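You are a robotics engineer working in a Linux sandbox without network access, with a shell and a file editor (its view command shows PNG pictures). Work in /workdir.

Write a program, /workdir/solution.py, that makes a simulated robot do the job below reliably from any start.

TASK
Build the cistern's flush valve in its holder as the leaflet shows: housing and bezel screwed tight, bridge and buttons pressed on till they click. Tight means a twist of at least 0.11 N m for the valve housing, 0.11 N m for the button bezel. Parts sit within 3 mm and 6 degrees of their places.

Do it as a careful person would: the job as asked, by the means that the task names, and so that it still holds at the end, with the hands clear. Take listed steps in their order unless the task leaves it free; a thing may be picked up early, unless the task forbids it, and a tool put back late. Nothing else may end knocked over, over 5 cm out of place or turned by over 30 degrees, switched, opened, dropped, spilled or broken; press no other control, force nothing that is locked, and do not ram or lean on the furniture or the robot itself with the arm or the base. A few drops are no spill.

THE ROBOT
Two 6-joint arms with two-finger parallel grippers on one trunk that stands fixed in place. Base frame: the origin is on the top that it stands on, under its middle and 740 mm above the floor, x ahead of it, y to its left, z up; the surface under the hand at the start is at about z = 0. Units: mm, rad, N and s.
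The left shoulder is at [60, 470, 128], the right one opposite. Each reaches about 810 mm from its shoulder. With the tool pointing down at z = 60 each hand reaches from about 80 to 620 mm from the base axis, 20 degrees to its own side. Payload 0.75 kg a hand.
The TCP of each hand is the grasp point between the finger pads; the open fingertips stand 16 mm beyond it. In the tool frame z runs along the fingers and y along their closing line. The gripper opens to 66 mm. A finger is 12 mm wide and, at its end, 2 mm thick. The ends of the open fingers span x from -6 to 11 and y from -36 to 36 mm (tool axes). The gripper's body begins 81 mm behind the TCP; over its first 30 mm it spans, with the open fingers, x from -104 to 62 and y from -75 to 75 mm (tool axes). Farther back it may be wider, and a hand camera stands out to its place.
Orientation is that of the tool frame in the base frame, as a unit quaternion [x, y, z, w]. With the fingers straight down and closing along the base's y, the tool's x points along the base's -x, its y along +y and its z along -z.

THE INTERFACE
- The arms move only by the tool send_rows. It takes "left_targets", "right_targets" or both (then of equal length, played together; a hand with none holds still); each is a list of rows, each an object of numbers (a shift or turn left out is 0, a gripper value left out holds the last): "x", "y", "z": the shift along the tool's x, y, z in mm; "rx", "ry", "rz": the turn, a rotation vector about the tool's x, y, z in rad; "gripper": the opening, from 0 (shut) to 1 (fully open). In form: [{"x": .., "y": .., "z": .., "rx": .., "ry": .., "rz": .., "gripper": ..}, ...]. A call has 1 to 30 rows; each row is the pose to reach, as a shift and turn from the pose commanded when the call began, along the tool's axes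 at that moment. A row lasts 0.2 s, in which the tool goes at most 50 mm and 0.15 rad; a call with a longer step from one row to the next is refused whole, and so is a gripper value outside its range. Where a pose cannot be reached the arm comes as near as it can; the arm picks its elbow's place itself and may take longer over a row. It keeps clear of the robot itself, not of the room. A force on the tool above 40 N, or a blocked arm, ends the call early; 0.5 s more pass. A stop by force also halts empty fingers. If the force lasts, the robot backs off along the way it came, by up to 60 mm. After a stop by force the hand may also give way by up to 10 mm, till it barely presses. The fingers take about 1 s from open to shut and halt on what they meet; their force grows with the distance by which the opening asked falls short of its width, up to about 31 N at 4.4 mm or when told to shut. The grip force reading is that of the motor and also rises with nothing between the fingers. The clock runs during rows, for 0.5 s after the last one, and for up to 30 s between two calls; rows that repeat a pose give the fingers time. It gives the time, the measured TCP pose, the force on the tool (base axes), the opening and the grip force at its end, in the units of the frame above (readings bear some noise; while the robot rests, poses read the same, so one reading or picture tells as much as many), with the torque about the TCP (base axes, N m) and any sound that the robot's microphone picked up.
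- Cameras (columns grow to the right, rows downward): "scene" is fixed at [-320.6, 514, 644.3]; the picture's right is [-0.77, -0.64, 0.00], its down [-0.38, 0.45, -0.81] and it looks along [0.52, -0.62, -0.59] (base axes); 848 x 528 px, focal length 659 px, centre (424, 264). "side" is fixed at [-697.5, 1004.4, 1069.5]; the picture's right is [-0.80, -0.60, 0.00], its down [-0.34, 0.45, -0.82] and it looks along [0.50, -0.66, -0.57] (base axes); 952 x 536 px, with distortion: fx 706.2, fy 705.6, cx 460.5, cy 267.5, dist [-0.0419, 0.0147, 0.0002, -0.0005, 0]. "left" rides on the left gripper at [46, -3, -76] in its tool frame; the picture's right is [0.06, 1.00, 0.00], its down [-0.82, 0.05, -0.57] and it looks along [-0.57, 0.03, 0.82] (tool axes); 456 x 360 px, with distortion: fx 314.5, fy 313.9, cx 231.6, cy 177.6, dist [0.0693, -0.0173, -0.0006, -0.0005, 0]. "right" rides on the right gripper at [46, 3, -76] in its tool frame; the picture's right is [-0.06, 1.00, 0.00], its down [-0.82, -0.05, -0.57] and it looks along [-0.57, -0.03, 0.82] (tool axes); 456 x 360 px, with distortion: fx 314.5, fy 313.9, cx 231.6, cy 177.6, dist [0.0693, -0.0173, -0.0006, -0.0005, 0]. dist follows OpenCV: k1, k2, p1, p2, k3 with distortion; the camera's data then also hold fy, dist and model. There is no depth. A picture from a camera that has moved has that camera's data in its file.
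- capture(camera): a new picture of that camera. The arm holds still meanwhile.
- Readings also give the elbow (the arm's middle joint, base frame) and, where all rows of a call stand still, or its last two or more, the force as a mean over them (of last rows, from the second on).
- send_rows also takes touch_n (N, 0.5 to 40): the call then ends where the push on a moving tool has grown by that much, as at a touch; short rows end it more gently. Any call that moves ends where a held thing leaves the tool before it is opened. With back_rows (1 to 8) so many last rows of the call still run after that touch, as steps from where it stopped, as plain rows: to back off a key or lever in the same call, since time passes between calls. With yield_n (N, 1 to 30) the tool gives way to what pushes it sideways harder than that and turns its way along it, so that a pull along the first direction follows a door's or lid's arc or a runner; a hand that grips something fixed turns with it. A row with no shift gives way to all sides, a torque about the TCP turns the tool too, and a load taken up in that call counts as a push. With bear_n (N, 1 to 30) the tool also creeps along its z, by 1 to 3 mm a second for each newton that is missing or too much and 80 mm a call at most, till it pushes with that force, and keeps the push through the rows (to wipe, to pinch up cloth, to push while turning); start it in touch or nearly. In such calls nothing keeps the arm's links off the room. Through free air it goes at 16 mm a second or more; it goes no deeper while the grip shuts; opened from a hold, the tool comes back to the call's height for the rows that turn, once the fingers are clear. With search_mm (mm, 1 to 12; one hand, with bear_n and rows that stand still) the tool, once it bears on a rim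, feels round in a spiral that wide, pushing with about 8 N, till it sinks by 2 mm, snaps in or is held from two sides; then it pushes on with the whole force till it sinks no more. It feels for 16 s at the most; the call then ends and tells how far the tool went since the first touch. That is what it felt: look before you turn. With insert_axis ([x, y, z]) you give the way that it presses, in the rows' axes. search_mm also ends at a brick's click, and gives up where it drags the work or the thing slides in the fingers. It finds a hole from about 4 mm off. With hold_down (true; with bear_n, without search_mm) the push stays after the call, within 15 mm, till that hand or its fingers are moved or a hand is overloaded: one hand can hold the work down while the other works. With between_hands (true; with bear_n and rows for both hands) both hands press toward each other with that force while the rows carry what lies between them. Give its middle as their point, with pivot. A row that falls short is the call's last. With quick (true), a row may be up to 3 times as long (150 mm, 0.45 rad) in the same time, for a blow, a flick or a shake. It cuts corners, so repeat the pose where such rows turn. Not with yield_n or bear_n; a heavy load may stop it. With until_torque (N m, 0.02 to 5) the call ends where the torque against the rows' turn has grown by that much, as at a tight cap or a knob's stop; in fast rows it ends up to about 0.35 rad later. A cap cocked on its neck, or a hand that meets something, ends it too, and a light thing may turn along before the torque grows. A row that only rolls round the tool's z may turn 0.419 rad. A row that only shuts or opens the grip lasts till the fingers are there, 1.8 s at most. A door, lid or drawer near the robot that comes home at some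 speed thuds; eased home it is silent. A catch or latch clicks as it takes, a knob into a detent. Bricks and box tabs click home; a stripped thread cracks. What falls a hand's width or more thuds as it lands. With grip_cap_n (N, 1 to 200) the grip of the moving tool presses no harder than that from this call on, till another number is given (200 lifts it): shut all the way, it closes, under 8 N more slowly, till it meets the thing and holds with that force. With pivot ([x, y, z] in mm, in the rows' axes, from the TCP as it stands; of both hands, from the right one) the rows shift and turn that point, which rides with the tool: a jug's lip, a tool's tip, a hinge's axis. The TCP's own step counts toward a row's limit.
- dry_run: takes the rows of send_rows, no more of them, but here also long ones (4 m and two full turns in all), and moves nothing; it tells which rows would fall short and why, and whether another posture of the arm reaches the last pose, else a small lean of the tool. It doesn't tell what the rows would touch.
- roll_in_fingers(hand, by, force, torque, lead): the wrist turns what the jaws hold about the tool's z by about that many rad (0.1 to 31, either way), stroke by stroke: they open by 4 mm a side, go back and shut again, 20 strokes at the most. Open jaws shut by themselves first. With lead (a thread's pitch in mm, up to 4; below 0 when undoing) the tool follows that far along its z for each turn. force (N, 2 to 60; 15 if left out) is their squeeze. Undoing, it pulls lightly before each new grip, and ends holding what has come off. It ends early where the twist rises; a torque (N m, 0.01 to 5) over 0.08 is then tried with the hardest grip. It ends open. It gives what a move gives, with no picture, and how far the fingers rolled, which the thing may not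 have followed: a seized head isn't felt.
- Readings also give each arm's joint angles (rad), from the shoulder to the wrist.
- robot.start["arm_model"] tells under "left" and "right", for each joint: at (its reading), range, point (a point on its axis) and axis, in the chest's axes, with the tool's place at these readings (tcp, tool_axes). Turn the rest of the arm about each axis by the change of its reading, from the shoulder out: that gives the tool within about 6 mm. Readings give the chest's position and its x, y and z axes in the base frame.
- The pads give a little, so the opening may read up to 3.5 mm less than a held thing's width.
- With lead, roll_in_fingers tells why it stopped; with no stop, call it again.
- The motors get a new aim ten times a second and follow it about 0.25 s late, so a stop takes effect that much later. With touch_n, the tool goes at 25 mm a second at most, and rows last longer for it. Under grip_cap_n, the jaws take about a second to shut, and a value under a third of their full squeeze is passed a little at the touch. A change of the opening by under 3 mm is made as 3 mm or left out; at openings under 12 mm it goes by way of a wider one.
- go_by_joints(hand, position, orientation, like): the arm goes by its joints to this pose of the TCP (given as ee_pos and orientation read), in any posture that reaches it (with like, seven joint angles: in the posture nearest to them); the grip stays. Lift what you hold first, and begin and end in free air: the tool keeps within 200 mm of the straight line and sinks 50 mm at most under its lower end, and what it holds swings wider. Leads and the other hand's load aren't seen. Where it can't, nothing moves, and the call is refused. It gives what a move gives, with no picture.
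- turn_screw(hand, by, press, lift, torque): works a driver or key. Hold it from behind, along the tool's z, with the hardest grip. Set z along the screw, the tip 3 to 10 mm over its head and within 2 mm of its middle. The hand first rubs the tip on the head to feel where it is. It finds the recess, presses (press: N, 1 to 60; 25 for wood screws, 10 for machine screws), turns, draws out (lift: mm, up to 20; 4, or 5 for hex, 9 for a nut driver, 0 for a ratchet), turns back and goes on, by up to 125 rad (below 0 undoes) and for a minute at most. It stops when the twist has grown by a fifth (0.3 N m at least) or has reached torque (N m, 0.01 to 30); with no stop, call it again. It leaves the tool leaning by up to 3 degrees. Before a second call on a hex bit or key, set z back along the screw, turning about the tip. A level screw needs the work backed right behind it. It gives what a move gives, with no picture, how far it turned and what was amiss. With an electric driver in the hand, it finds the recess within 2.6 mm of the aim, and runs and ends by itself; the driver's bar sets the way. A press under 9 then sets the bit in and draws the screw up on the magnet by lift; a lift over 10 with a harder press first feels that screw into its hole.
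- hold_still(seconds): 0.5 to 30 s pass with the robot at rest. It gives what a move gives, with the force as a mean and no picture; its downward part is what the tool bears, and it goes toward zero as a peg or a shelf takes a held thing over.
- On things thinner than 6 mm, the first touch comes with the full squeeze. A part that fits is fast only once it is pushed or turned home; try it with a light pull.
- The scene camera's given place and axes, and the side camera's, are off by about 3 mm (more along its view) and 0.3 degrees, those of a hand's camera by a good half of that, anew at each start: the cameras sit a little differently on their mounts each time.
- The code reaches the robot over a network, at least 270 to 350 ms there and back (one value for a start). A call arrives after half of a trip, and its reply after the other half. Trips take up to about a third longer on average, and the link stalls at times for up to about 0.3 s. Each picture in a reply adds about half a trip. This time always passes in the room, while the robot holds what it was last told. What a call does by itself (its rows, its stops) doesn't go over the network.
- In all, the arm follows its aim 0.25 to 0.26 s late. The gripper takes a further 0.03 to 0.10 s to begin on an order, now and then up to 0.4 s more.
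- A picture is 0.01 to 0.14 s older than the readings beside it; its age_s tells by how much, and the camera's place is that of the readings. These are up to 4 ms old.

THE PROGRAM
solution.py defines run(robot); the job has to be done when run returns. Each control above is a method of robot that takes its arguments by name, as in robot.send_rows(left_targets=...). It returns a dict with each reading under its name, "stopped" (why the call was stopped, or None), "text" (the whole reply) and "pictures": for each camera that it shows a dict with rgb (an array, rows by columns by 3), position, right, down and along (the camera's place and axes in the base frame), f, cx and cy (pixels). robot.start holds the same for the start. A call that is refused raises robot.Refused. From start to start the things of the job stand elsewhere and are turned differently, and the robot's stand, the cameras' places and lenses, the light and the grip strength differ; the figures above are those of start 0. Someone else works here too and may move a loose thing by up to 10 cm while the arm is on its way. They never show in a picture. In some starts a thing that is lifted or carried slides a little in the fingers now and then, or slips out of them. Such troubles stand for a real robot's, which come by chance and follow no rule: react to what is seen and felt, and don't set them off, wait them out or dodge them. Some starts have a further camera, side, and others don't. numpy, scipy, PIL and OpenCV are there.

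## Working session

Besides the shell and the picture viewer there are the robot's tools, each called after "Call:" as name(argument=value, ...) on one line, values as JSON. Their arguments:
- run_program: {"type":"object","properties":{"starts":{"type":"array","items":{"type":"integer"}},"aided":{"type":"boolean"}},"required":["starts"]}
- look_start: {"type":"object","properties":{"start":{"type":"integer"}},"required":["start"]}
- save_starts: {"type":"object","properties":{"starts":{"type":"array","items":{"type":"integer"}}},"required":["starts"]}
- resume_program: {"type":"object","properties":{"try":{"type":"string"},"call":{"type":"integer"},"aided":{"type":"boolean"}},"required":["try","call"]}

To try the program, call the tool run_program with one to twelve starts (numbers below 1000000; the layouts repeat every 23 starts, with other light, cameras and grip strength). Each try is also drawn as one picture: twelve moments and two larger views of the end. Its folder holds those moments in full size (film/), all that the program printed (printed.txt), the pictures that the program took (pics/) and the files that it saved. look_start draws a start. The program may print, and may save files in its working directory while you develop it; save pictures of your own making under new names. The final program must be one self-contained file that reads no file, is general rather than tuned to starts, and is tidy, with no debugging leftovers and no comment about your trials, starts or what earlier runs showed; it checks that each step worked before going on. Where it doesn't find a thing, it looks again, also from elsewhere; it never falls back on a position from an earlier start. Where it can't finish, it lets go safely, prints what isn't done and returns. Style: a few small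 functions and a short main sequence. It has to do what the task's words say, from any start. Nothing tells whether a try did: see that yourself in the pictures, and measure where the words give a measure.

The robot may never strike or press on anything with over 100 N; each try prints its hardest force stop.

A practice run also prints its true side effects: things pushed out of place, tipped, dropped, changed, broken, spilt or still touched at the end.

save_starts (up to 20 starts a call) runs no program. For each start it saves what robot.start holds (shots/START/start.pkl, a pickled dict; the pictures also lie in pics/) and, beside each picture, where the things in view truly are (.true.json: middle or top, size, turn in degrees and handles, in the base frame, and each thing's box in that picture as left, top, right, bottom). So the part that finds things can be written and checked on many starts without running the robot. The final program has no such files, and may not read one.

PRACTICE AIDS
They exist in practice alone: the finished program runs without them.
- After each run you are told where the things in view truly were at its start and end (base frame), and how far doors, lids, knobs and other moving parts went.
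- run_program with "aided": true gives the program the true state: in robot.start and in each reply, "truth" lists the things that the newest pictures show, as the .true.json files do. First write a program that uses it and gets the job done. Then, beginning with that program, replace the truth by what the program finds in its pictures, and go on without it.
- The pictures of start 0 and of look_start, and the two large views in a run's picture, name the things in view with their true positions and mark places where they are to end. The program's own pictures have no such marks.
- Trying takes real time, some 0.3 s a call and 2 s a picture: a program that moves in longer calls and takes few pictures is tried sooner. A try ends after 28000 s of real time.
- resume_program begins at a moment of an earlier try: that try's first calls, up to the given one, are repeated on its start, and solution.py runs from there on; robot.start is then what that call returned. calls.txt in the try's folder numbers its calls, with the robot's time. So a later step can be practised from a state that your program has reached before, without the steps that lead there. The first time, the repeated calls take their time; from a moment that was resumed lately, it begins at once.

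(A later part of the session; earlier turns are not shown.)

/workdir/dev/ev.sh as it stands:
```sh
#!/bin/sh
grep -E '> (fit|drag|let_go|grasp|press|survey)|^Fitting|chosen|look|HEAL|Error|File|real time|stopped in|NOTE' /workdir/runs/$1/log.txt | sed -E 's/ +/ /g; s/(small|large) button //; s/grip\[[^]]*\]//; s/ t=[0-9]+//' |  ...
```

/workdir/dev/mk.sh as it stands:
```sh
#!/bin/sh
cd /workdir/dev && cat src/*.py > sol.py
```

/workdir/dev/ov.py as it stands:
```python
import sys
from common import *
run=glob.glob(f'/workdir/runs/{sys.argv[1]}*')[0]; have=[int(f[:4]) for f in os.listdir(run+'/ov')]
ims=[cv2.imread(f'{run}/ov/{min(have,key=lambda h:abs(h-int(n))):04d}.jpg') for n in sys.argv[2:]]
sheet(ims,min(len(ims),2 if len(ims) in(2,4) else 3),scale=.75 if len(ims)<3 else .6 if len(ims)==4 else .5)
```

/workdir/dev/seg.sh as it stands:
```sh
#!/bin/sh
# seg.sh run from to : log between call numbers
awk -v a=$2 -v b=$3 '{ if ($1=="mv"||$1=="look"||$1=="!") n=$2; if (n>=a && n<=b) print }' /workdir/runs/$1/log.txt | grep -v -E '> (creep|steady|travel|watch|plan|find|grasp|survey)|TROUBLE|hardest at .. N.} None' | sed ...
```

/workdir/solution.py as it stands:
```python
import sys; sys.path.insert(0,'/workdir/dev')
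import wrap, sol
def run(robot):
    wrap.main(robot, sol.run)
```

Call:
run_program(starts=[232,233,243,244,245,246,247,248,249,250,251,252], aided=true)

```text
start 232: the program ran to its end; ended at 1344 s after 1107 calls; force stops 0; side effects: none; picture: runs/049_start232/film.png
truly, at the start (base frame, mm): rubber seal middle [117.0, 111.0, 9.0], turned -64.0 degrees; valve piston middle [18.0, 129.0, 44.0], turned -98.0 degrees; overflow tube middle [170.0, -242.0, 63.0], turned -90.0 degrees; float middle [144.0, 185.0, 18.0], turned -92.0 degrees; push rod middle [170.0, -152.0, 30.0], turned -90.0 degrees; push rod middle [170.0, -192.0, 30.0], turned -90.0 degrees; valve housing middle [99.0, 257.0, 55.0], turned -81.0 degrees; valve bridge middle [56.0, -170.0, 17.0], turned -89.0 degrees; button bezel middle [228.0, -310.0, 22.0], turned -52.0 degrees; large flush button middle [29.0, -281.0, 11.0], turned -76.0 degrees; small flush button middle [45.0, -348.0, 11.0], turned -128.0 degrees; leaflet middle [356.0, 2.0, 133.0], turned -93.0 degrees; valve outlet middle [130.0, -5.0, 81.0], turned -90.0 degrees
truly, at the end (base frame, mm): rubber seal middle [131.0, -1.0, 47.0], turned 97.0 degrees; valve piston middle [131.0, -1.0, 100.0], turned -116.0 degrees; overflow tube middle [129.0, -54.0, 93.0], turned -64.0 degrees; float middle [133.0, 51.0, 96.0], turned -109.0 degrees; stop collar middle [133.0, 51.0, 121.0], turned -145.0 degrees; push rod middle [131.0, 9.0, 174.0], turned -82.0 degrees; push rod middle [130.0, -11.0, 174.0], turned -60.0 degrees; valve housing middle [131.0, -1.0, 93.0], turned -84.0 degrees; valve bridge middle [131.0, -5.0, 157.0], turned -93.0 degrees; button bezel middle [131.0, -1.0,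 184.0], turned -36.0 degrees; large flush button middle [130.0, -10.0, 207.0], turned -95.0 degrees; small flush button middle [132.0, 11.0, 207.0], turned -97.0 degrees; valve outlet middle [131.0, -6.0, 81.0], turned -93.0 degrees; leaflet middle [356.0, 2.0, 133.0], turned -93.0 degrees

start 233: the program ran to its end; ended at 1177 s after 708 calls; force stops 0; side effects: none; picture: runs/049_start233/film.png
truly, at the start (base frame, mm): rubber seal middle [20.0, -114.0, 9.0], turned 116.0 degrees; valve piston middle [196.0, -139.0, 44.0], turned 86.0 degrees; overflow tube middle [130.0, 242.0, 63.0], turned 90.0 degrees; float middle [135.0, -258.0, 18.0], turned 62.0 degrees; stop collar middle [221.0, -371.0, 7.0], turned 57.0 degrees; push rod middle [130.0, 152.0, 30.0], turned 90.0 degrees; push rod middle [130.0, 192.0, 30.0], turned 90.0 degrees; valve housing middle [266.0, -284.0, 55.0], turned 123.0 degrees; valve bridge middle [315.0, 175.0, 17.0], turned 106.0 degrees; button bezel middle [54.0, 318.0, 22.0], turned 121.0 degrees; large flush button middle [209.0, 181.0, 11.0], turned 134.0 degrees; small flush button middle [251.0, 361.0, 11.0], turned 46.0 degrees; valve outlet middle [170.0, 5.0, 81.0], turned 90.0 degrees
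truly, at the end (base frame, mm): rubber seal middle [169.0, 0.0, 47.0], turned 117.0 degrees; valve piston middle [169.0, 1.0, 100.0], turned 82.0 degrees; overflow tube middle [172.0, 54.0, 93.0], turned 72.0 degrees; float middle [166.0, -51.0, 96.0], turned 71.0 degrees; stop collar middle [166.0, -51.0, 121.0], turned 110.0 degrees; valve housing middle [169.0, 1.0, 93.0], turned 149.0 degrees; valve bridge middle [169.0, 5.0, 157.0], turned 87.0 degrees; button bezel middle [169.0, 1.0, 184.0], turned 133.0 degrees; large flush button middle [169.0, 10.0, 207.0], turned 86.0 degrees; small flush button middle [168.0, -12.0, 207.0], turned 85.0 degrees; valve outlet middle [169.0, 6.0, 81.0], turned 87.0 degrees

start 243: the program ran to its end; ended at 1368 s after 1018 calls; force stops 0; side effects: none; picture: runs/049_start243/film.png
truly, at the start (base frame, mm): rubber seal middle [175.0, 146.0, 9.0], turned -79.0 degrees; valve piston middle [100.0, 181.0, 44.0], turned -91.0 degrees; overflow tube middle [170.0, -242.0, 63.0], turned -90.0 degrees; float middle [305.0, 212.0, 18.0], turned -73.0 degrees; stop collar middle [271.0, 328.0, 7.0], turned -88.0 degrees; push rod middle [170.0, -152.0, 30.0], turned -90.0 degrees; push rod middle [170.0, -192.0, 30.0], turned -90.0 degrees; valve housing middle [40.0, 315.0, 55.0], turned -80.0 degrees; valve bridge middle [-6.0, -159.0, 17.0], turned -84.0 degrees; button bezel middle [217.0, -362.0, 22.0], turned -118.0 degrees; large flush button middle [86.0, -173.0, 11.0], turned -90.0 degrees; small flush button middle [100.0, -339.0, 11.0], turned -75.0 degrees; leaflet middle [386.0, -121.0, 133.0], turned -95.0 degrees; valve outlet middle [130.0, -5.0, 81.0], turned -90.0 degrees
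truly, at the end (base frame, mm): rubber seal middle [131.0, 0.0, 47.0], turned -84.0 degrees; valve piston middle [132.0, 0.0, 100.0], turned -92.0 degrees; overflow tube middle [128.0, -54.0, 93.0], turned -64.0 degrees; float middle [134.0, 51.0, 96.0], turned -152.0 degrees; stop collar middle [134.0, 51.0, 121.0], turned -92.0 degrees; push rod middle [131.0, -10.0, 174.0], turned -60.0 degrees; push rod middle [132.0, 10.0, 174.0], turned -105.0 degrees; valve housing middle [131.0, 0.0, 93.0], turned -45.0 degrees; valve bridge middle [131.0, -5.0, 157.0], turned -93.0 degrees; button bezel middle [131.0, 0.0, 184.0], turned -67.0 degrees; large flush button middle [131.0, -9.0, 207.0], turned -92.0 degrees; small flush button middle [132.0, 12.0, 207.0], turned -94.0 degrees; leaflet middle [386.0, -121.0, 133.0], turned -95.0 degrees; valve outlet middle [131.0, -6.0, 81.0], turned -94.0 degrees

start 244: the program ran to its end; ended at 1203 s after 723 calls; force stops 0; side effects: none; picture: runs/049_start244/film.png
truly, at the start (base frame, mm): rubber seal middle [143.0, 101.0, 9.0], turned -66.0 degrees; valve piston middle [-13.0, 90.0, 44.0], turned -65.0 degrees; overflow tube middle [170.0, -292.0, 63.0], turned -90.0 degrees; float middle [227.0, 128.0, 18.0], turned -101.0 degrees; stop collar middle [242.0, 269.0, 7.0], turned -81.0 degrees; push rod middle [170.0, -202.0, 30.0], turned -90.0 degrees; push rod middle [170.0, -242.0, 30.0], turned -90.0 degrees; valve housing middle [75.0, 198.0, 55.0], turned -119.0 degrees; valve bridge middle [28.0, -175.0, 17.0], turned -97.0 degrees; button bezel middle [229.0, -371.0, 22.0], turned -66.0 degrees; large flush button middle [-15.0, -286.0, 11.0], turned -106.0 degrees;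 small flush button middle [78.0, -309.0, 11.0], turned -91.0 degrees; leaflet middle [429.0, 7.0, 133.0], turned -79.0 degrees; valve outlet middle [130.0, -55.0, 81.0], turned -90.0 degrees
truly, at the end (base frame, mm): rubber seal middle [129.0, -48.0, 47.0], turned -79.0 degrees; valve piston middle [129.0, -49.0, 100.0], turned 82.0 degrees; overflow tube middle [128.0, -103.0, 93.0], turned -62.0 degrees; float middle [130.0, 3.0, 96.0], turned -113.0 degrees; stop collar middle [130.0, 3.0, 121.0], turned -116.0 degrees; push rod middle [129.0, -59.0, 174.0], turned -81.0 degrees; push rod middle [130.0, -39.0, 174.0], turned -81.0 degrees; valve housing middle [129.0, -49.0, 93.0], turned -116.0 degrees; valve bridge middle [129.0, -54.0, 157.0], turned -92.0 degrees; button bezel middle [129.0, -49.0, 184.0], turned 8.0 degrees; large flush button middle [129.0, -58.0, 207.0], turned -91.0 degrees; small flush button middle [130.0, -37.0, 207.0], turned -90.0 degrees; valve outlet middle [129.0, -54.0, 81.0], turned -91.0 degrees

start 245: the program ran to its end; ended at 1490 s after 1266 calls; force stops 0; side effects: none; picture: runs/049_start245/film.png
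truly, at the start (base frame, mm): rubber seal middle [73.0, 148.0, 9.0], turned -102.0 degrees; valve piston middle [-29.0, 114.0, 44.0], turned -79.0 degrees; overflow tube middle [170.0, -242.0, 63.0], turned -90.0 degrees; float middle [233.0, 233.0, 18.0], turned -58.0 degrees; stop collar middle [119.0, 227.0, 7.0], turned -71.0 degrees; push rod middle [170.0, -152.0, 30.0], turned -90.0 degrees; push rod middle [170.0, -192.0, 30.0], turned -90.0 degrees; valve housing middle [-15.0, 222.0, 55.0], turned -93.0 degrees; valve bridge middle [-16.0, -137.0, 17.0], turned -82.0 degrees; button bezel middle [249.0, -301.0, 22.0], turned -90.0 degrees; large flush button middle [58.0, -284.0, 11.0], turned -64.0 degrees; small flush button middle [17.0, -351.0, 11.0], turned -106.0 degrees; leaflet middle [435.0, -104.0, 133.0], turned -82.0 degrees; valve outlet middle [130.0, -6.0, 81.0], turned -90.0 degrees
truly, at the end (base frame, mm): rubber seal middle [130.0, -1.0, 47.0], turned -84.0 degrees; valve piston middle [130.0, -1.0, 100.0], turned -111.0 degrees; overflow tube middle [128.0, -54.0, 93.0], turned -64.0 degrees; float middle [133.0, 50.0, 96.0], turned -91.0 degrees; stop collar middle [133.0, 50.0, 121.0], turned -75.0 degrees; push rod middle [131.0, 8.0, 174.0], turned -82.0 degrees; push rod middle [130.0, -11.0, 174.0], turned -83.0 degrees; valve housing middle [131.0, -1.0, 93.0], turned -65.0 degrees; valve bridge middle [130.0, -6.0, 157.0], turned -94.0 degrees; button bezel middle [131.0, -1.0, 184.0], turned -27.0 degrees; large flush button middle [130.0, -10.0, 207.0], turned -93.0 degrees; small flush button middle [131.0, 11.0, 207.0], turned -96.0 degrees; leaflet middle [435.0, -104.0, 133.0], turned -82.0 degrees; valve outlet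 middle [130.0, -7.0, 81.0], turned -93.0 degrees

start 246: the program ran to its end; ended at 1213 s after 810 calls; force stops 0; side effects: none; picture: runs/049_start246/film.png
truly, at the start (base frame, mm): rubber seal middle [121.0, 173.0, 9.0], turned -98.0 degrees; valve piston middle [-22.0, 130.0, 44.0], turned -64.0 degrees; overflow tube middle [170.0, -242.0, 63.0], turned -90.0 degrees; float middle [201.0, 210.0, 18.0], turned -114.0 degrees; stop collar middle [35.0, 210.0, 7.0], turned -92.0 degrees; push rod middle [170.0, -152.0, 30.0], turned -90.0 degrees; push rod middle [170.0, -192.0, 30.0], turned -90.0 degrees; valve housing middle [52.0, 274.0, 55.0], turned -113.0 degrees; valve bridge middle [-15.0, -178.0, 17.0], turned -76.0 degrees; button bezel middle [186.0, -363.0, 22.0], turned -52.0 degrees; large flush button middle [85.0, -249.0, 11.0], turned -76.0 degrees; small flush button middle [20.0, -318.0, 11.0], turned -108.0 degrees; leaflet middle [390.0, 71.0, 133.0], turned -99.0 degrees; valve outlet middle [130.0, -5.0, 81.0], turned -90.0 degrees
truly, at the end (base frame, mm): rubber seal middle [130.0, -1.0, 47.0], turned -99.0 degrees; valve piston middle [131.0, -1.0, 100.0], turned -84.0 degrees; overflow tube middle [129.0, -55.0, 93.0], turned -62.0 degrees; float middle [132.0, 51.0, 96.0], turned -159.0 degrees; stop collar middle [132.0, 51.0, 121.0], turned -95.0 degrees; push rod middle [131.0, 10.0, 174.0], turned -104.0 degrees; push rod middle [131.0, -11.0, 174.0], turned -58.0 degrees; valve housing middle [131.0, -1.0, 93.0], turned -97.0 degrees; valve bridge middle [131.0, -6.0, 157.0], turned -92.0 degrees; button bezel middle [131.0, -1.0, 184.0], turned -3.0 degrees; large flush button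 middle [131.0, -10.0, 207.0], turned -95.0 degrees; small flush button middle [131.0, 11.0, 207.0], turned -95.0 degrees; leaflet middle [390.0, 71.0, 133.0], turned -99.0 degrees; valve outlet middle [131.0, -6.0, 81.0], turned -92.0 degrees

start 247: the program ran to its end; ended at 1263 s after 1016 calls; force stops 0; side effects: none; picture: runs/049_start247/film.png
truly, at the start (base frame, mm): rubber seal middle [142.0, 172.0, 9.0], turned -80.0 degrees; valve piston middle [64.0, 118.0, 44.0], turned -67.0 degrees; overflow tube middle [170.0, -242.0, 63.0], turned -90.0 degrees; float middle [52.0, 276.0, 18.0], turned -55.0 degrees; stop collar middle [180.0, 297.0, 7.0], turned -62.0 degrees; push rod middle [170.0, -152.0, 30.0], turned -90.0 degrees; push rod middle [170.0, -192.0, 30.0], turned -90.0 degrees; valve housing middle [-27.0, 268.0, 55.0], turned -62.0 degrees; valve bridge middle [-15.0, -172.0, 17.0], turned -74.0 degrees; button bezel middle [237.0, -367.0, 22.0], turned -89.0 degrees; large flush button middle [-41.0, -275.0, 11.0], turned -80.0 degrees; small flush button middle [82.0, -333.0, 11.0], turned -117.0 degrees; leaflet middle [444.0, 90.0, 133.0], turned -89.0 degrees; valve outlet middle [130.0, -6.0, 81.0], turned -90.0 degrees
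truly, at the end (base frame, mm): rubber seal middle [131.0, 0.0, 47.0], turned -74.0 degrees; valve piston middle [131.0, -1.0, 100.0], turned -71.0 degrees; overflow tube middle [128.0, -54.0, 93.0], turned -64.0 degrees; float middle [134.0, 51.0, 96.0], turned -41.0 degrees; stop collar middle [134.0, 51.0, 121.0], turned -97.0 degrees; push rod middle [130.0, -11.0, 174.0], turned -82.0 degrees; push rod middle [132.0, 9.0, 174.0], turned -83.0 degrees; valve housing middle [131.0, -1.0, 93.0], turned -16.0 degrees; valve bridge middle [131.0, -6.0, 157.0], turned -94.0 degrees; button bezel middle [131.0, -1.0, 184.0], turned -26.0 degrees; large flush button middle [130.0, -10.0, 207.0], turned -94.0 degrees; small flush button middle [132.0, 11.0, 207.0], turned -95.0 degrees; leaflet middle [444.0, 90.0, 133.0], turned -89.0 degrees; valve outlet middle [131.0, -6.0, 81.0], turned -93.0 degrees

start 248: the program ran to its end; ended at 1279 s after 998 calls; force stops 0; side effects: none; picture: runs/049_start248/film.png
truly, at the start (base frame, mm): rubber seal middle [118.0, 160.0, 9.0], turned -54.0 degrees; valve piston middle [20.0, 117.0, 44.0], turned -88.0 degrees; overflow tube middle [170.0, -242.0, 63.0], turned -90.0 degrees; float middle [200.0, 179.0, 18.0], turned -103.0 degrees; stop collar middle [154.0, 269.0, 7.0], turned -51.0 degrees; push rod middle [170.0, -152.0, 30.0], turned -90.0 degrees; push rod middle [170.0, -192.0, 30.0], turned -90.0 degrees; valve housing middle [61.0, 276.0, 55.0], turned -105.0 degrees; valve bridge middle [50.0, -159.0, 17.0], turned -70.0 degrees; button bezel middle [284.0, -323.0, 22.0], turned -120.0 degrees; large flush button middle [72.0, -304.0, 11.0], turned -103.0 degrees; small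 flush button middle [154.0, -332.0, 11.0], turned -80.0 degrees; leaflet middle [390.0, 16.0, 133.0], turned -78.0 degrees; valve outlet middle [130.0, -6.0, 81.0], turned -90.0 degrees
truly, at the end (base frame, mm): rubber seal middle [131.0, 0.0, 47.0], turned 4.0 degrees; valve piston middle [130.0, -1.0, 100.0], turned -106.0 degrees; overflow tube middle [128.0, -55.0, 93.0], turned -57.0 degrees; float middle [134.0, 51.0, 96.0], turned -116.0 degrees; stop collar middle [134.0, 51.0, 121.0], turned -71.0 degrees; push rod middle [130.0, -11.0, 174.0], turned -60.0 degrees; push rod middle [131.0, 9.0, 174.0], turned -93.0 degrees; valve housing middle [131.0, -1.0, 93.0], turned -100.0 degrees; valve bridge middle [130.0, -6.0, 157.0], turned -93.0 degrees; button bezel middle [131.0, -1.0, 184.0], turned -61.0 degrees; large flush button middle [130.0, -10.0, 207.0], turned -93.0 degrees; small flush button middle [131.0, 11.0, 207.0], turned -94.0 degrees; valve outlet middle [130.0, -6.0, 81.0], turned -93.0 degrees; leaflet middle [390.0, 16.0, 133.0], turned -78.0 degrees

start 249: the program ran to its end; ended at 1603 s after 1239 calls; force stops 0; side effects: ut flush small on the floor; picture: runs/049_start249/film.png
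truly, at the start (base frame, mm): rubber seal middle [128.0, 124.0, 9.0], turned -77.0 degrees; valve piston middle [-25.0, 141.0, 44.0], turned -66.0 degrees; overflow tube middle [170.0, -242.0, 63.0], turned -90.0 degrees; float middle [165.0, 186.0, 18.0], turned -95.0 degrees; push rod middle [170.0, -152.0, 30.0], turned -90.0 degrees; push rod middle [170.0, -192.0, 30.0], turned -90.0 degrees; valve housing middle [57.0, 254.0, 55.0], turned -102.0 degrees; valve bridge middle [-5.0, -132.0, 17.0], turned -66.0 degrees; button bezel middle [151.0, -353.0, 22.0], turned -57.0 degrees; large flush button middle [57.0, -271.0, 11.0], turned -99.0 degrees; small flush button middle [4.0, -337.0, 11.0], turned -124.0 degrees; leaflet middle [388.0, 98.0, 133.0], turned -104.0 degrees; valve outlet middle [130.0, -6.0, 81.0], turned -90.0 degrees
truly, at the end (base frame, mm): rubber seal middle [131.0, 0.0, 47.0], turned -91.0 degrees; valve piston middle [131.0, -1.0, 100.0], turned -9.0 degrees; overflow tube middle [128.0, -54.0, 93.0], turned -65.0 degrees; float middle [135.0, 51.0, 96.0], turned -115.0 degrees; stop collar middle [135.0, 51.0, 121.0], turned -120.0 degrees; push rod middle [132.0, 9.0, 174.0], turned -96.0 degrees; push rod middle [131.0, -11.0, 174.0], turned -61.0 degrees; valve housing middle [131.0, 0.0, 93.0], turned -83.0 degrees; valve bridge middle [131.0, -5.0, 157.0], turned -94.0 degrees; button bezel middle [131.0, 0.0, 184.0], turned -26.0 degrees; large flush button middle [57.0, -271.0, 11.0], turned -99.0 degrees; small flush button middle [-520.0, -582.0, -731.0], turned 91.0 degrees; valve outlet middle [131.0, -6.0, 81.0], turned -94.0 degrees; leaflet middle [493.0, 109.0, 133.0], turned -100.0 degrees

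start 250: the program ran to its end; ended at 1168 s after 730 calls; force stops 0; side effects: none; picture: runs/049_start250/film.png
truly, at the start (base frame, mm): rubber seal middle [171.0, 60.0, 9.0], turned -115.0 degrees; valve piston middle [52.0, 96.0, 44.0], turned -101.0 degrees; overflow tube middle [170.0, -292.0, 63.0], turned -90.0 degrees; float middle [123.0, 157.0, 18.0], turned -104.0 degrees; stop collar middle [110.0, 318.0, 7.0], turned -98.0 degrees; push rod middle [170.0, -202.0, 30.0], turned -90.0 degrees; push rod middle [170.0, -242.0, 30.0], turned -90.0 degrees; valve housing middle [23.0, 262.0, 55.0], turned -111.0 degrees; valve bridge middle [9.0, -145.0, 17.0], turned -69.0 degrees; button bezel middle [227.0, -412.0, 22.0], turned -101.0 degrees; large flush button middle [89.0, -266.0, 11.0], turned -99.0 degrees; small flush button middle [83.0, -315.0, 11.0], turned -121.0 degrees
truly, at the end (base frame, mm): rubber seal middle [131.0, -50.0, 47.0], turned -89.0 degrees; valve piston middle [131.0, -50.0, 100.0], turned -90.0 degrees; overflow tube middle [128.0, -104.0, 93.0], turned -64.0 degrees; float middle [135.0, 1.0, 96.0], turned -118.0 degrees; stop collar middle [134.0, 1.0, 121.0], turned -102.0 degrees; push rod middle [130.0, -61.0, 174.0], turned -60.0 degrees; push rod middle [132.0, -40.0, 174.0], turned -83.0 degrees; valve housing middle [131.0, -51.0, 93.0], turned -78.0 degrees; valve bridge middle [131.0, -55.0, 157.0], turned -94.0 degrees; button bezel middle [131.0, -51.0, 184.0], turned -39.0 degrees; large flush button middle [130.0, -60.0, 207.0], turned -93.0 degrees; small flush button middle [132.0, -38.0, 207.0], turned -91.0 degrees; valve outlet middle [131.0, -56.0, 81.0], turned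 -94.0 degrees

start 251: the program ran to its end; ended at 1378 s after 1324 calls; force stops 0; side effects: none; picture: runs/049_start251/film.png
truly, at the start (base frame, mm): rubber seal middle [88.0, 199.0, 9.0], turned -113.0 degrees; valve piston middle [-26.0, 121.0, 44.0], turned -102.0 degrees; overflow tube middle [170.0, -192.0, 63.0], turned -90.0 degrees; float middle [156.0, 187.0, 18.0], turned -87.0 degrees; stop collar middle [26.0, 333.0, 7.0], turned -112.0 degrees; push rod middle [170.0, -102.0, 30.0], turned -90.0 degrees; push rod middle [170.0, -142.0, 30.0], turned -90.0 degrees; valve housing middle [88.0, 317.0, 55.0], turned -97.0 degrees; valve bridge middle [69.0, -133.0, 17.0], turned -94.0 degrees; button bezel middle [139.0, -295.0, 22.0], turned -97.0 degrees; large flush button middle [-35.0, -176.0, 11.0], turned -51.0 degrees; small flush button middle [-30.0, -339.0, 11.0], turned -117.0 degrees; leaflet middle [374.0, -22.0, 133.0], turned -80.0 degrees; valve outlet middle [130.0, 44.0, 81.0], turned -90.0 degrees
truly, at the end (base frame, mm): rubber seal middle [131.0, 50.0, 47.0], turned -85.0 degrees; valve piston middle [131.0, 50.0, 100.0], turned -44.0 degrees; overflow tube middle [128.0, -3.0, 93.0], turned -62.0 degrees; float middle [134.0, 101.0, 96.0], turned -117.0 degrees; stop collar middle [134.0, 101.0, 121.0], turned -102.0 degrees; push rod middle [131.0, 40.0, 174.0], turned -74.0 degrees; push rod middle [132.0, 60.0, 174.0], turned -77.0 degrees; valve housing middle [131.0, 50.0, 93.0], turned -108.0 degrees; valve bridge middle [131.0, 45.0, 157.0], turned -93.0 degrees; button bezel middle [131.0, 50.0, 184.0], turned -84.0 degrees; large flush button middle [131.0, 41.0, 207.0], turned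 -94.0 degrees; small flush button middle [132.0, 62.0, 207.0], turned -96.0 degrees; valve outlet middle [131.0, 44.0, 81.0], turned -93.0 degrees; leaflet middle [374.0, -22.0, 133.0], turned -80.0 degrees

start 252: the program ran to its end; ended at 1167 s after 741 calls; force stops 0; side effects: none; picture: runs/049_start252/film.png
truly, at the start (base frame, mm): rubber seal middle [113.0, 165.0, 9.0], turned -119.0 degrees; valve piston middle [-8.0, 166.0, 44.0], turned -113.0 degrees; overflow tube middle [170.0, -242.0, 63.0], turned -90.0 degrees; float middle [184.0, 149.0, 18.0], turned -70.0 degrees; stop collar middle [152.0, 354.0, 7.0], turned -99.0 degrees; push rod middle [170.0, -152.0, 30.0], turned -90.0 degrees; push rod middle [170.0, -192.0, 30.0], turned -90.0 degrees; valve housing middle [66.0, 326.0, 55.0], turned -126.0 degrees; valve bridge middle [47.0, -191.0, 17.0], turned -83.0 degrees; button bezel middle [238.0, -303.0, 22.0], turned -94.0 degrees; large flush button middle [54.0, -309.0, 11.0], turned -75.0 degrees; small flush button middle [-40.0, -309.0, 11.0], turned -135.0 degrees; leaflet middle [349.0, 138.0, 133.0], turned -81.0 degrees; valve outlet middle [130.0, -6.0, 81.0], turned -90.0 degrees
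truly, at the end (base frame, mm): rubber seal middle [131.0, -1.0, 47.0], turned 6.0 degrees; valve piston middle [130.0, -1.0, 100.0], turned -101.0 degrees; overflow tube middle [127.0, -55.0, 93.0], turned -63.0 degrees; float middle [133.0, 50.0, 96.0], turned -87.0 degrees; stop collar middle [133.0, 50.0, 121.0], turned -132.0 degrees; push rod middle [130.0, -11.0, 174.0], turned -80.0 degrees; push rod middle [131.0, 9.0, 174.0], turned -78.0 degrees; valve housing middle [131.0, -1.0, 93.0], turned -124.0 degrees; valve bridge middle [130.0, -6.0, 157.0], turned -93.0 degrees; button bezel middle [131.0, -1.0, 184.0], turned -60.0 degrees; large flush button middle [130.0, -10.0, 207.0], turned -96.0 degrees; small flush button middle [131.0, 11.0, 207.0], turned -97.0 degrees; leaflet middle [349.0, 138.0, 133.0], turned -81.0 degrees; valve outlet middle [130.0, -7.0, 81.0], turned -93.0 degrees
```

```bash
cd /workdir/dev; for r in ../runs/049_*; do echo $(basename $r) $(grep -E "^Fitting|^Not done" $r/log.txt | cut -c1-90 | sed 's/Fitting the [a-z ]*://' | uniq -c | tr -s ' ' | tr '\n' ' ') drags $(grep -c "> drag" $r/log.txt); done; sh ev.sh 049_start249 130 | awk '/fit small button|fit #/{p=1} p' | head -32
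```

```text
049_start232 drags 1
049_start233 drags 0
049_start243 drags 0
049_start244 1 the collar is not where it was. drags 0
049_start245 1 the right arm was stopped: stopped in row 8 (right hand): the ar drags 1
049_start246 drags 0
049_start247 1 the float is not where it was. drags 0
049_start248 drags 0
049_start249 1 the small button has slipped out of the fingers. 1 the small button is not where it was. 1 no hand can get at the small button. 1 the small button is not to be seen. 2 the small button is not where it was. 1 Not done: small button, large button. drags 2
049_start250 1 the small button is not where it was. drags 0
049_start251 drags 0
049_start252 1 the seal is not where it was. drags 0
> fit #591
 chosen [ -4.5 -348.2 0.1 0. 0. -124.1] ['right', (20, -90), (20, -90)] 17.3 -12 0 0
 look 740 r loose 0.77 [354.5 -110.8 0.1 0.1 0.1 -29.8] true[345 -104] z[0 22] tilt 0 yaw -30 
 look 744 r loose 0.77 [354.5 -110.8 0.2 0.1 0.1 -30.0] true[345 -104] z[0 22] tilt 0 yaw -30 
 look 748 r loose 0.72 [354.5 -110.8 0.2 0.1 0.1 -30.2] true[345 -104] z[0 22] tilt 0 yaw -30 
 > grasp #748
 > drag #749
 > let_go #750
 chosen [ 1.3 -265.6 0. 0. 0. -123.6] ['right', (0, -90), (0, -90)] 17.3 -12 0 0
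 look 868 r loose 0.68 [272.8 -110.3 0.2 -0.1 0.2 -28.3] true[262 -103] z[0 22] tilt 0 yaw -29 
 look 872 r loose 0.64 [272.6 -110.0 0.3 -0.1 0.1 -28.4] true[262 -103] z[0 22] tilt 0 yaw -29 
 look 875 r loose 0.60 [272.5 -109.9 0.3 -0.1 0.1 -28.4] true[262 -103] z[0 22] tilt 0 yaw -29 
 > grasp #875
 > drag #876
 > let_go #877
 chosen None ['right', (0, 180), (0, 180)]
 look 883 r loose 0.70 [189.1 -112.7 0.2 0.1 0.1 -27.6] true[179 -107] z[0 22] tilt 0 yaw -28 
 look 888 r loose 0.70 [189.1 -112.8 0.2 0.0 0.1 -27.8] true[179 -107] z[0 22] tilt 0 yaw -28 
 look 891 r loose 0.69 [189.0 -112.8 0.1 -0.0 0.2 -27.8] true[179 -107] z[0 22] tilt 0 yaw -28 
 > grasp #891
 look 894 r held 0.72 [184.3 -112.0 49.1 0.3 0.6 -27.9]  true[175 -106] z[50 72] tilt 1 yaw -28 
 ! 895 send_rows {'heard': 'thud, thud'} stopped in row 17 (right hand): the held thing left the tool; the commanded pose is now t
Fitting the small button: the has slipped out of the fingers.
> fit #901
 > survey #902
 > survey #919
 look 931 l loose 0.39 [59.4 148.4 -3.4 -15.6 55.1 -132.7] true[626 -609] z[-740 -722] tilt 90 yaw -175 small button->loose
 look 933 l loose - [59.4 148.4 -3.4 -15.6 55.1 -132.7] true[626 -609] z[-740 -722] tilt 90 yaw -175 
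 look 935 l loose 0.09 [59.4 148.4 -3.4 -15.6 55.1 -132.7] true[626 -609] z[-740 -722] tilt 90 yaw -175 
 chosen [ 0.1 -207.5 -3.4 -46. 34.2 -64.2] ['right', (98, 0), (98, 0)] 40.8 -10 0 0
 look 1057 r loose 0.43 [-14.0 203.8 23.0 54.0 16.5 15.6] true[626 -609] z[-740 -722] tilt 90 yaw -175 
Fitting the small button: the is not where it was.
```

```bash
cd /workdir/dev; sh seg.sh 049_start249 887 897 | cut -c1-200; grep -E "look 894" ../runs/049_start249/log.txt; grep -h -B3 -E "held thing left" ../runs/0[234]*/log.txt | grep -E "left the tool|held" | sed -E 's/ +/ /g; s/the commanded.*//; s/send_rows//; s/true.*//' | cut -c1-150; grep -c -E "held thing left" ../runs/0[234]*/log.txt | grep -v ":0" | sed 's/..\/runs\///; s/\/log.txt//' | tr '\n' ' '; grep -B4 -A3 "right arm was stopped" ../runs/049_start245/log.txt | sed -E 's/ +/ /g' | cut -c1-220 | head -12; python ov.py 049_start249 891 894
```

```text
887r tip[-4.3 -0.6 29.7] F [0 -1 1] M-0.05 w59 
 L888 r loose 0.70 [189.1 -112.8 0.2 0.0 0.1 -27.8] true[179 -107] z[0 22] tilt 0 yaw -28 
889r tip[-3.9 -1.8 19.1] F [0 -1 0] M0.04 w59 
890r tip[-4.9 -0.4 14.6] F [0 -1 -0] M-0.07 w59 
 L891 r loose 0.69 [189.0 -112.8 0.1 -0.0 0.2 -27.8] true[179 -107] z[0 22] tilt 0 yaw -28 
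892r tip[-4.7 0.2 14.1] F [0 -2 6] M-0.04 w39 
 > bring #892 t=1184
893r [184.5 -112.8 49.9 1.0 0.4 -27.9] F [-1 1 -9] M-0.03 w39 
 L894 r held 0.72 [184.3 -112.0 49.1 0.3 0.6 -27.9] grip[-0.7 0.2 -0.6 0.0 -0.8] true[175 -106] z[50 72] tilt 1 yaw -28 
 ! 895 send_rows {'heard': 'thud, thud'} stopped in row 17 (right hand): the held thing left the tool; the commanded pose is now the measured one
895r [57.1 -4.5 224.5 -0.2 0.3 -0.2] F [1 -1 0] M0.01 w0 
Fitting the small button: the has slipped out of the fingers.
> recover #895 t=1192
896l tip[-230.6 -34.1 32.1] F [0 2 -2] M-0.02 w65 
897l tip[-230.6 -34.1 32.1] F [0 2 -2] M-0.10 w65 
 look 894 r small button held 0.72 [184.3 -112.0 49.1 0.3 0.6 -27.9] grip[-0.7 0.2 -0.6 0.0 -0.8] true[175 -106] z[50 72] tilt 1 yaw -28   
 ! 682  {} stopped in row 3 (right hand): the held thing left the tool; 
 ! 966  {} stopped in row 8 (right hand): the held thing left the tool; 
 look 375 l bridge held 0.52 [177.7 -139.2 46.5 -0.2 0.2 19.3] grip[-0.4 -0.1 -0.1 -0.1 -0.1] 
 ! 376  {} stopped in row 4 (left hand): the held thing left the tool; 
 ! 865  {} stopped in row 1 (right hand): the held thing left the tool; 
 ! 899  {} stopped in row 3 (right hand): the held thing left the tool; 
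 ! 123  {} stopped in row 7 (left hand): the held thing left the tool; 
 ! 364  {} stopped in row 8 (right hand): the held thing left the tool; 
 ! 395  {} stopped in row 7 (right hand): the held thing left the tool; 
 look 894 r small button held 0.72 [184.3 -112.0 49.1 0.3 0.6 -27.9] grip[-0.7 0.2 -0.6 0.0 -0.8] 
 ! 895  {'heard': 'thud, thud'} stopped in row 17 (right hand): the held thing left the tool; 
025_start0:1 040_start209:1 040_start210:1 045_start216:2 047_start226:1 048_start240:2 049_start249:1  > watch #1116 t=1252
 > travel #1116 t=1252
 ! 1117 send_rows {} stopped in row 8 (right hand): the arm was blocked (hand on the robot's body); the commanded pose is now the measured one
 mv 1117 r 21 tip[-7.3 0.3 60.6] F [-0 0 -4] M-0.02 w 65.7 
 TROUBLE in travel the right arm was stopped: stopped in row 8 (right hand): the arm was blocked (hand on the robot's body); the commanded pose is now the measured one
 TROUBLE in take the right arm was stopped: stopped in row 8 (right hand): the arm was blocked (hand on the robot's body); the commanded pose is now the measured one
 TROUBLE in fit the right arm was stopped: stopped in row 8 (right hand): the arm was blocked (hand on the robot's body); the commanded pose is now the measured one
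Fitting the small button: the right arm was stopped: stopped in row 8 (right hand): the arm was blocked (hand on the robot's body); the commanded pose is now the measured one.
> recover small button #1117 t=1261
 mv 1118 l 3 tip[-474.3 -226.5 150.6] F [1 -2 -4] M-0.05 w 65.8 
 mv 1119 l 3 tip[-474.3 -226.5 150.6] F [-0 -1 -3] M-0.06 w 65.8 
```

View /workdir/dev/m.png

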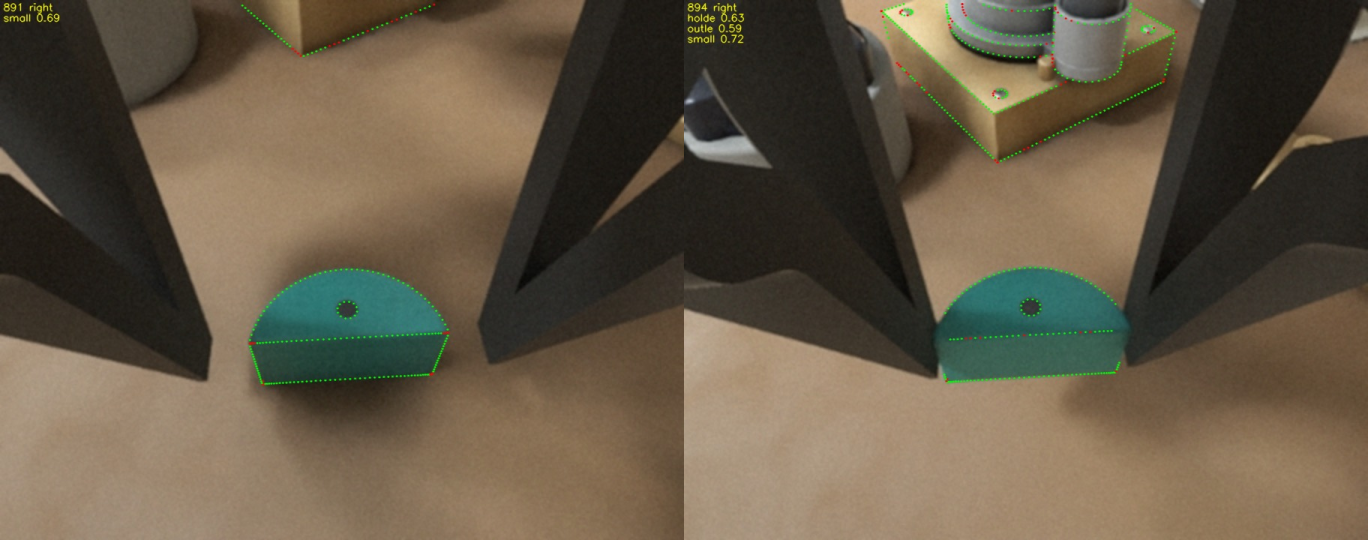

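```bash
cd /workdir/dev; sh mk.sh; cp sol.py final_050.py; cp sol.py ../solution.py
```

```text
(no output)
```

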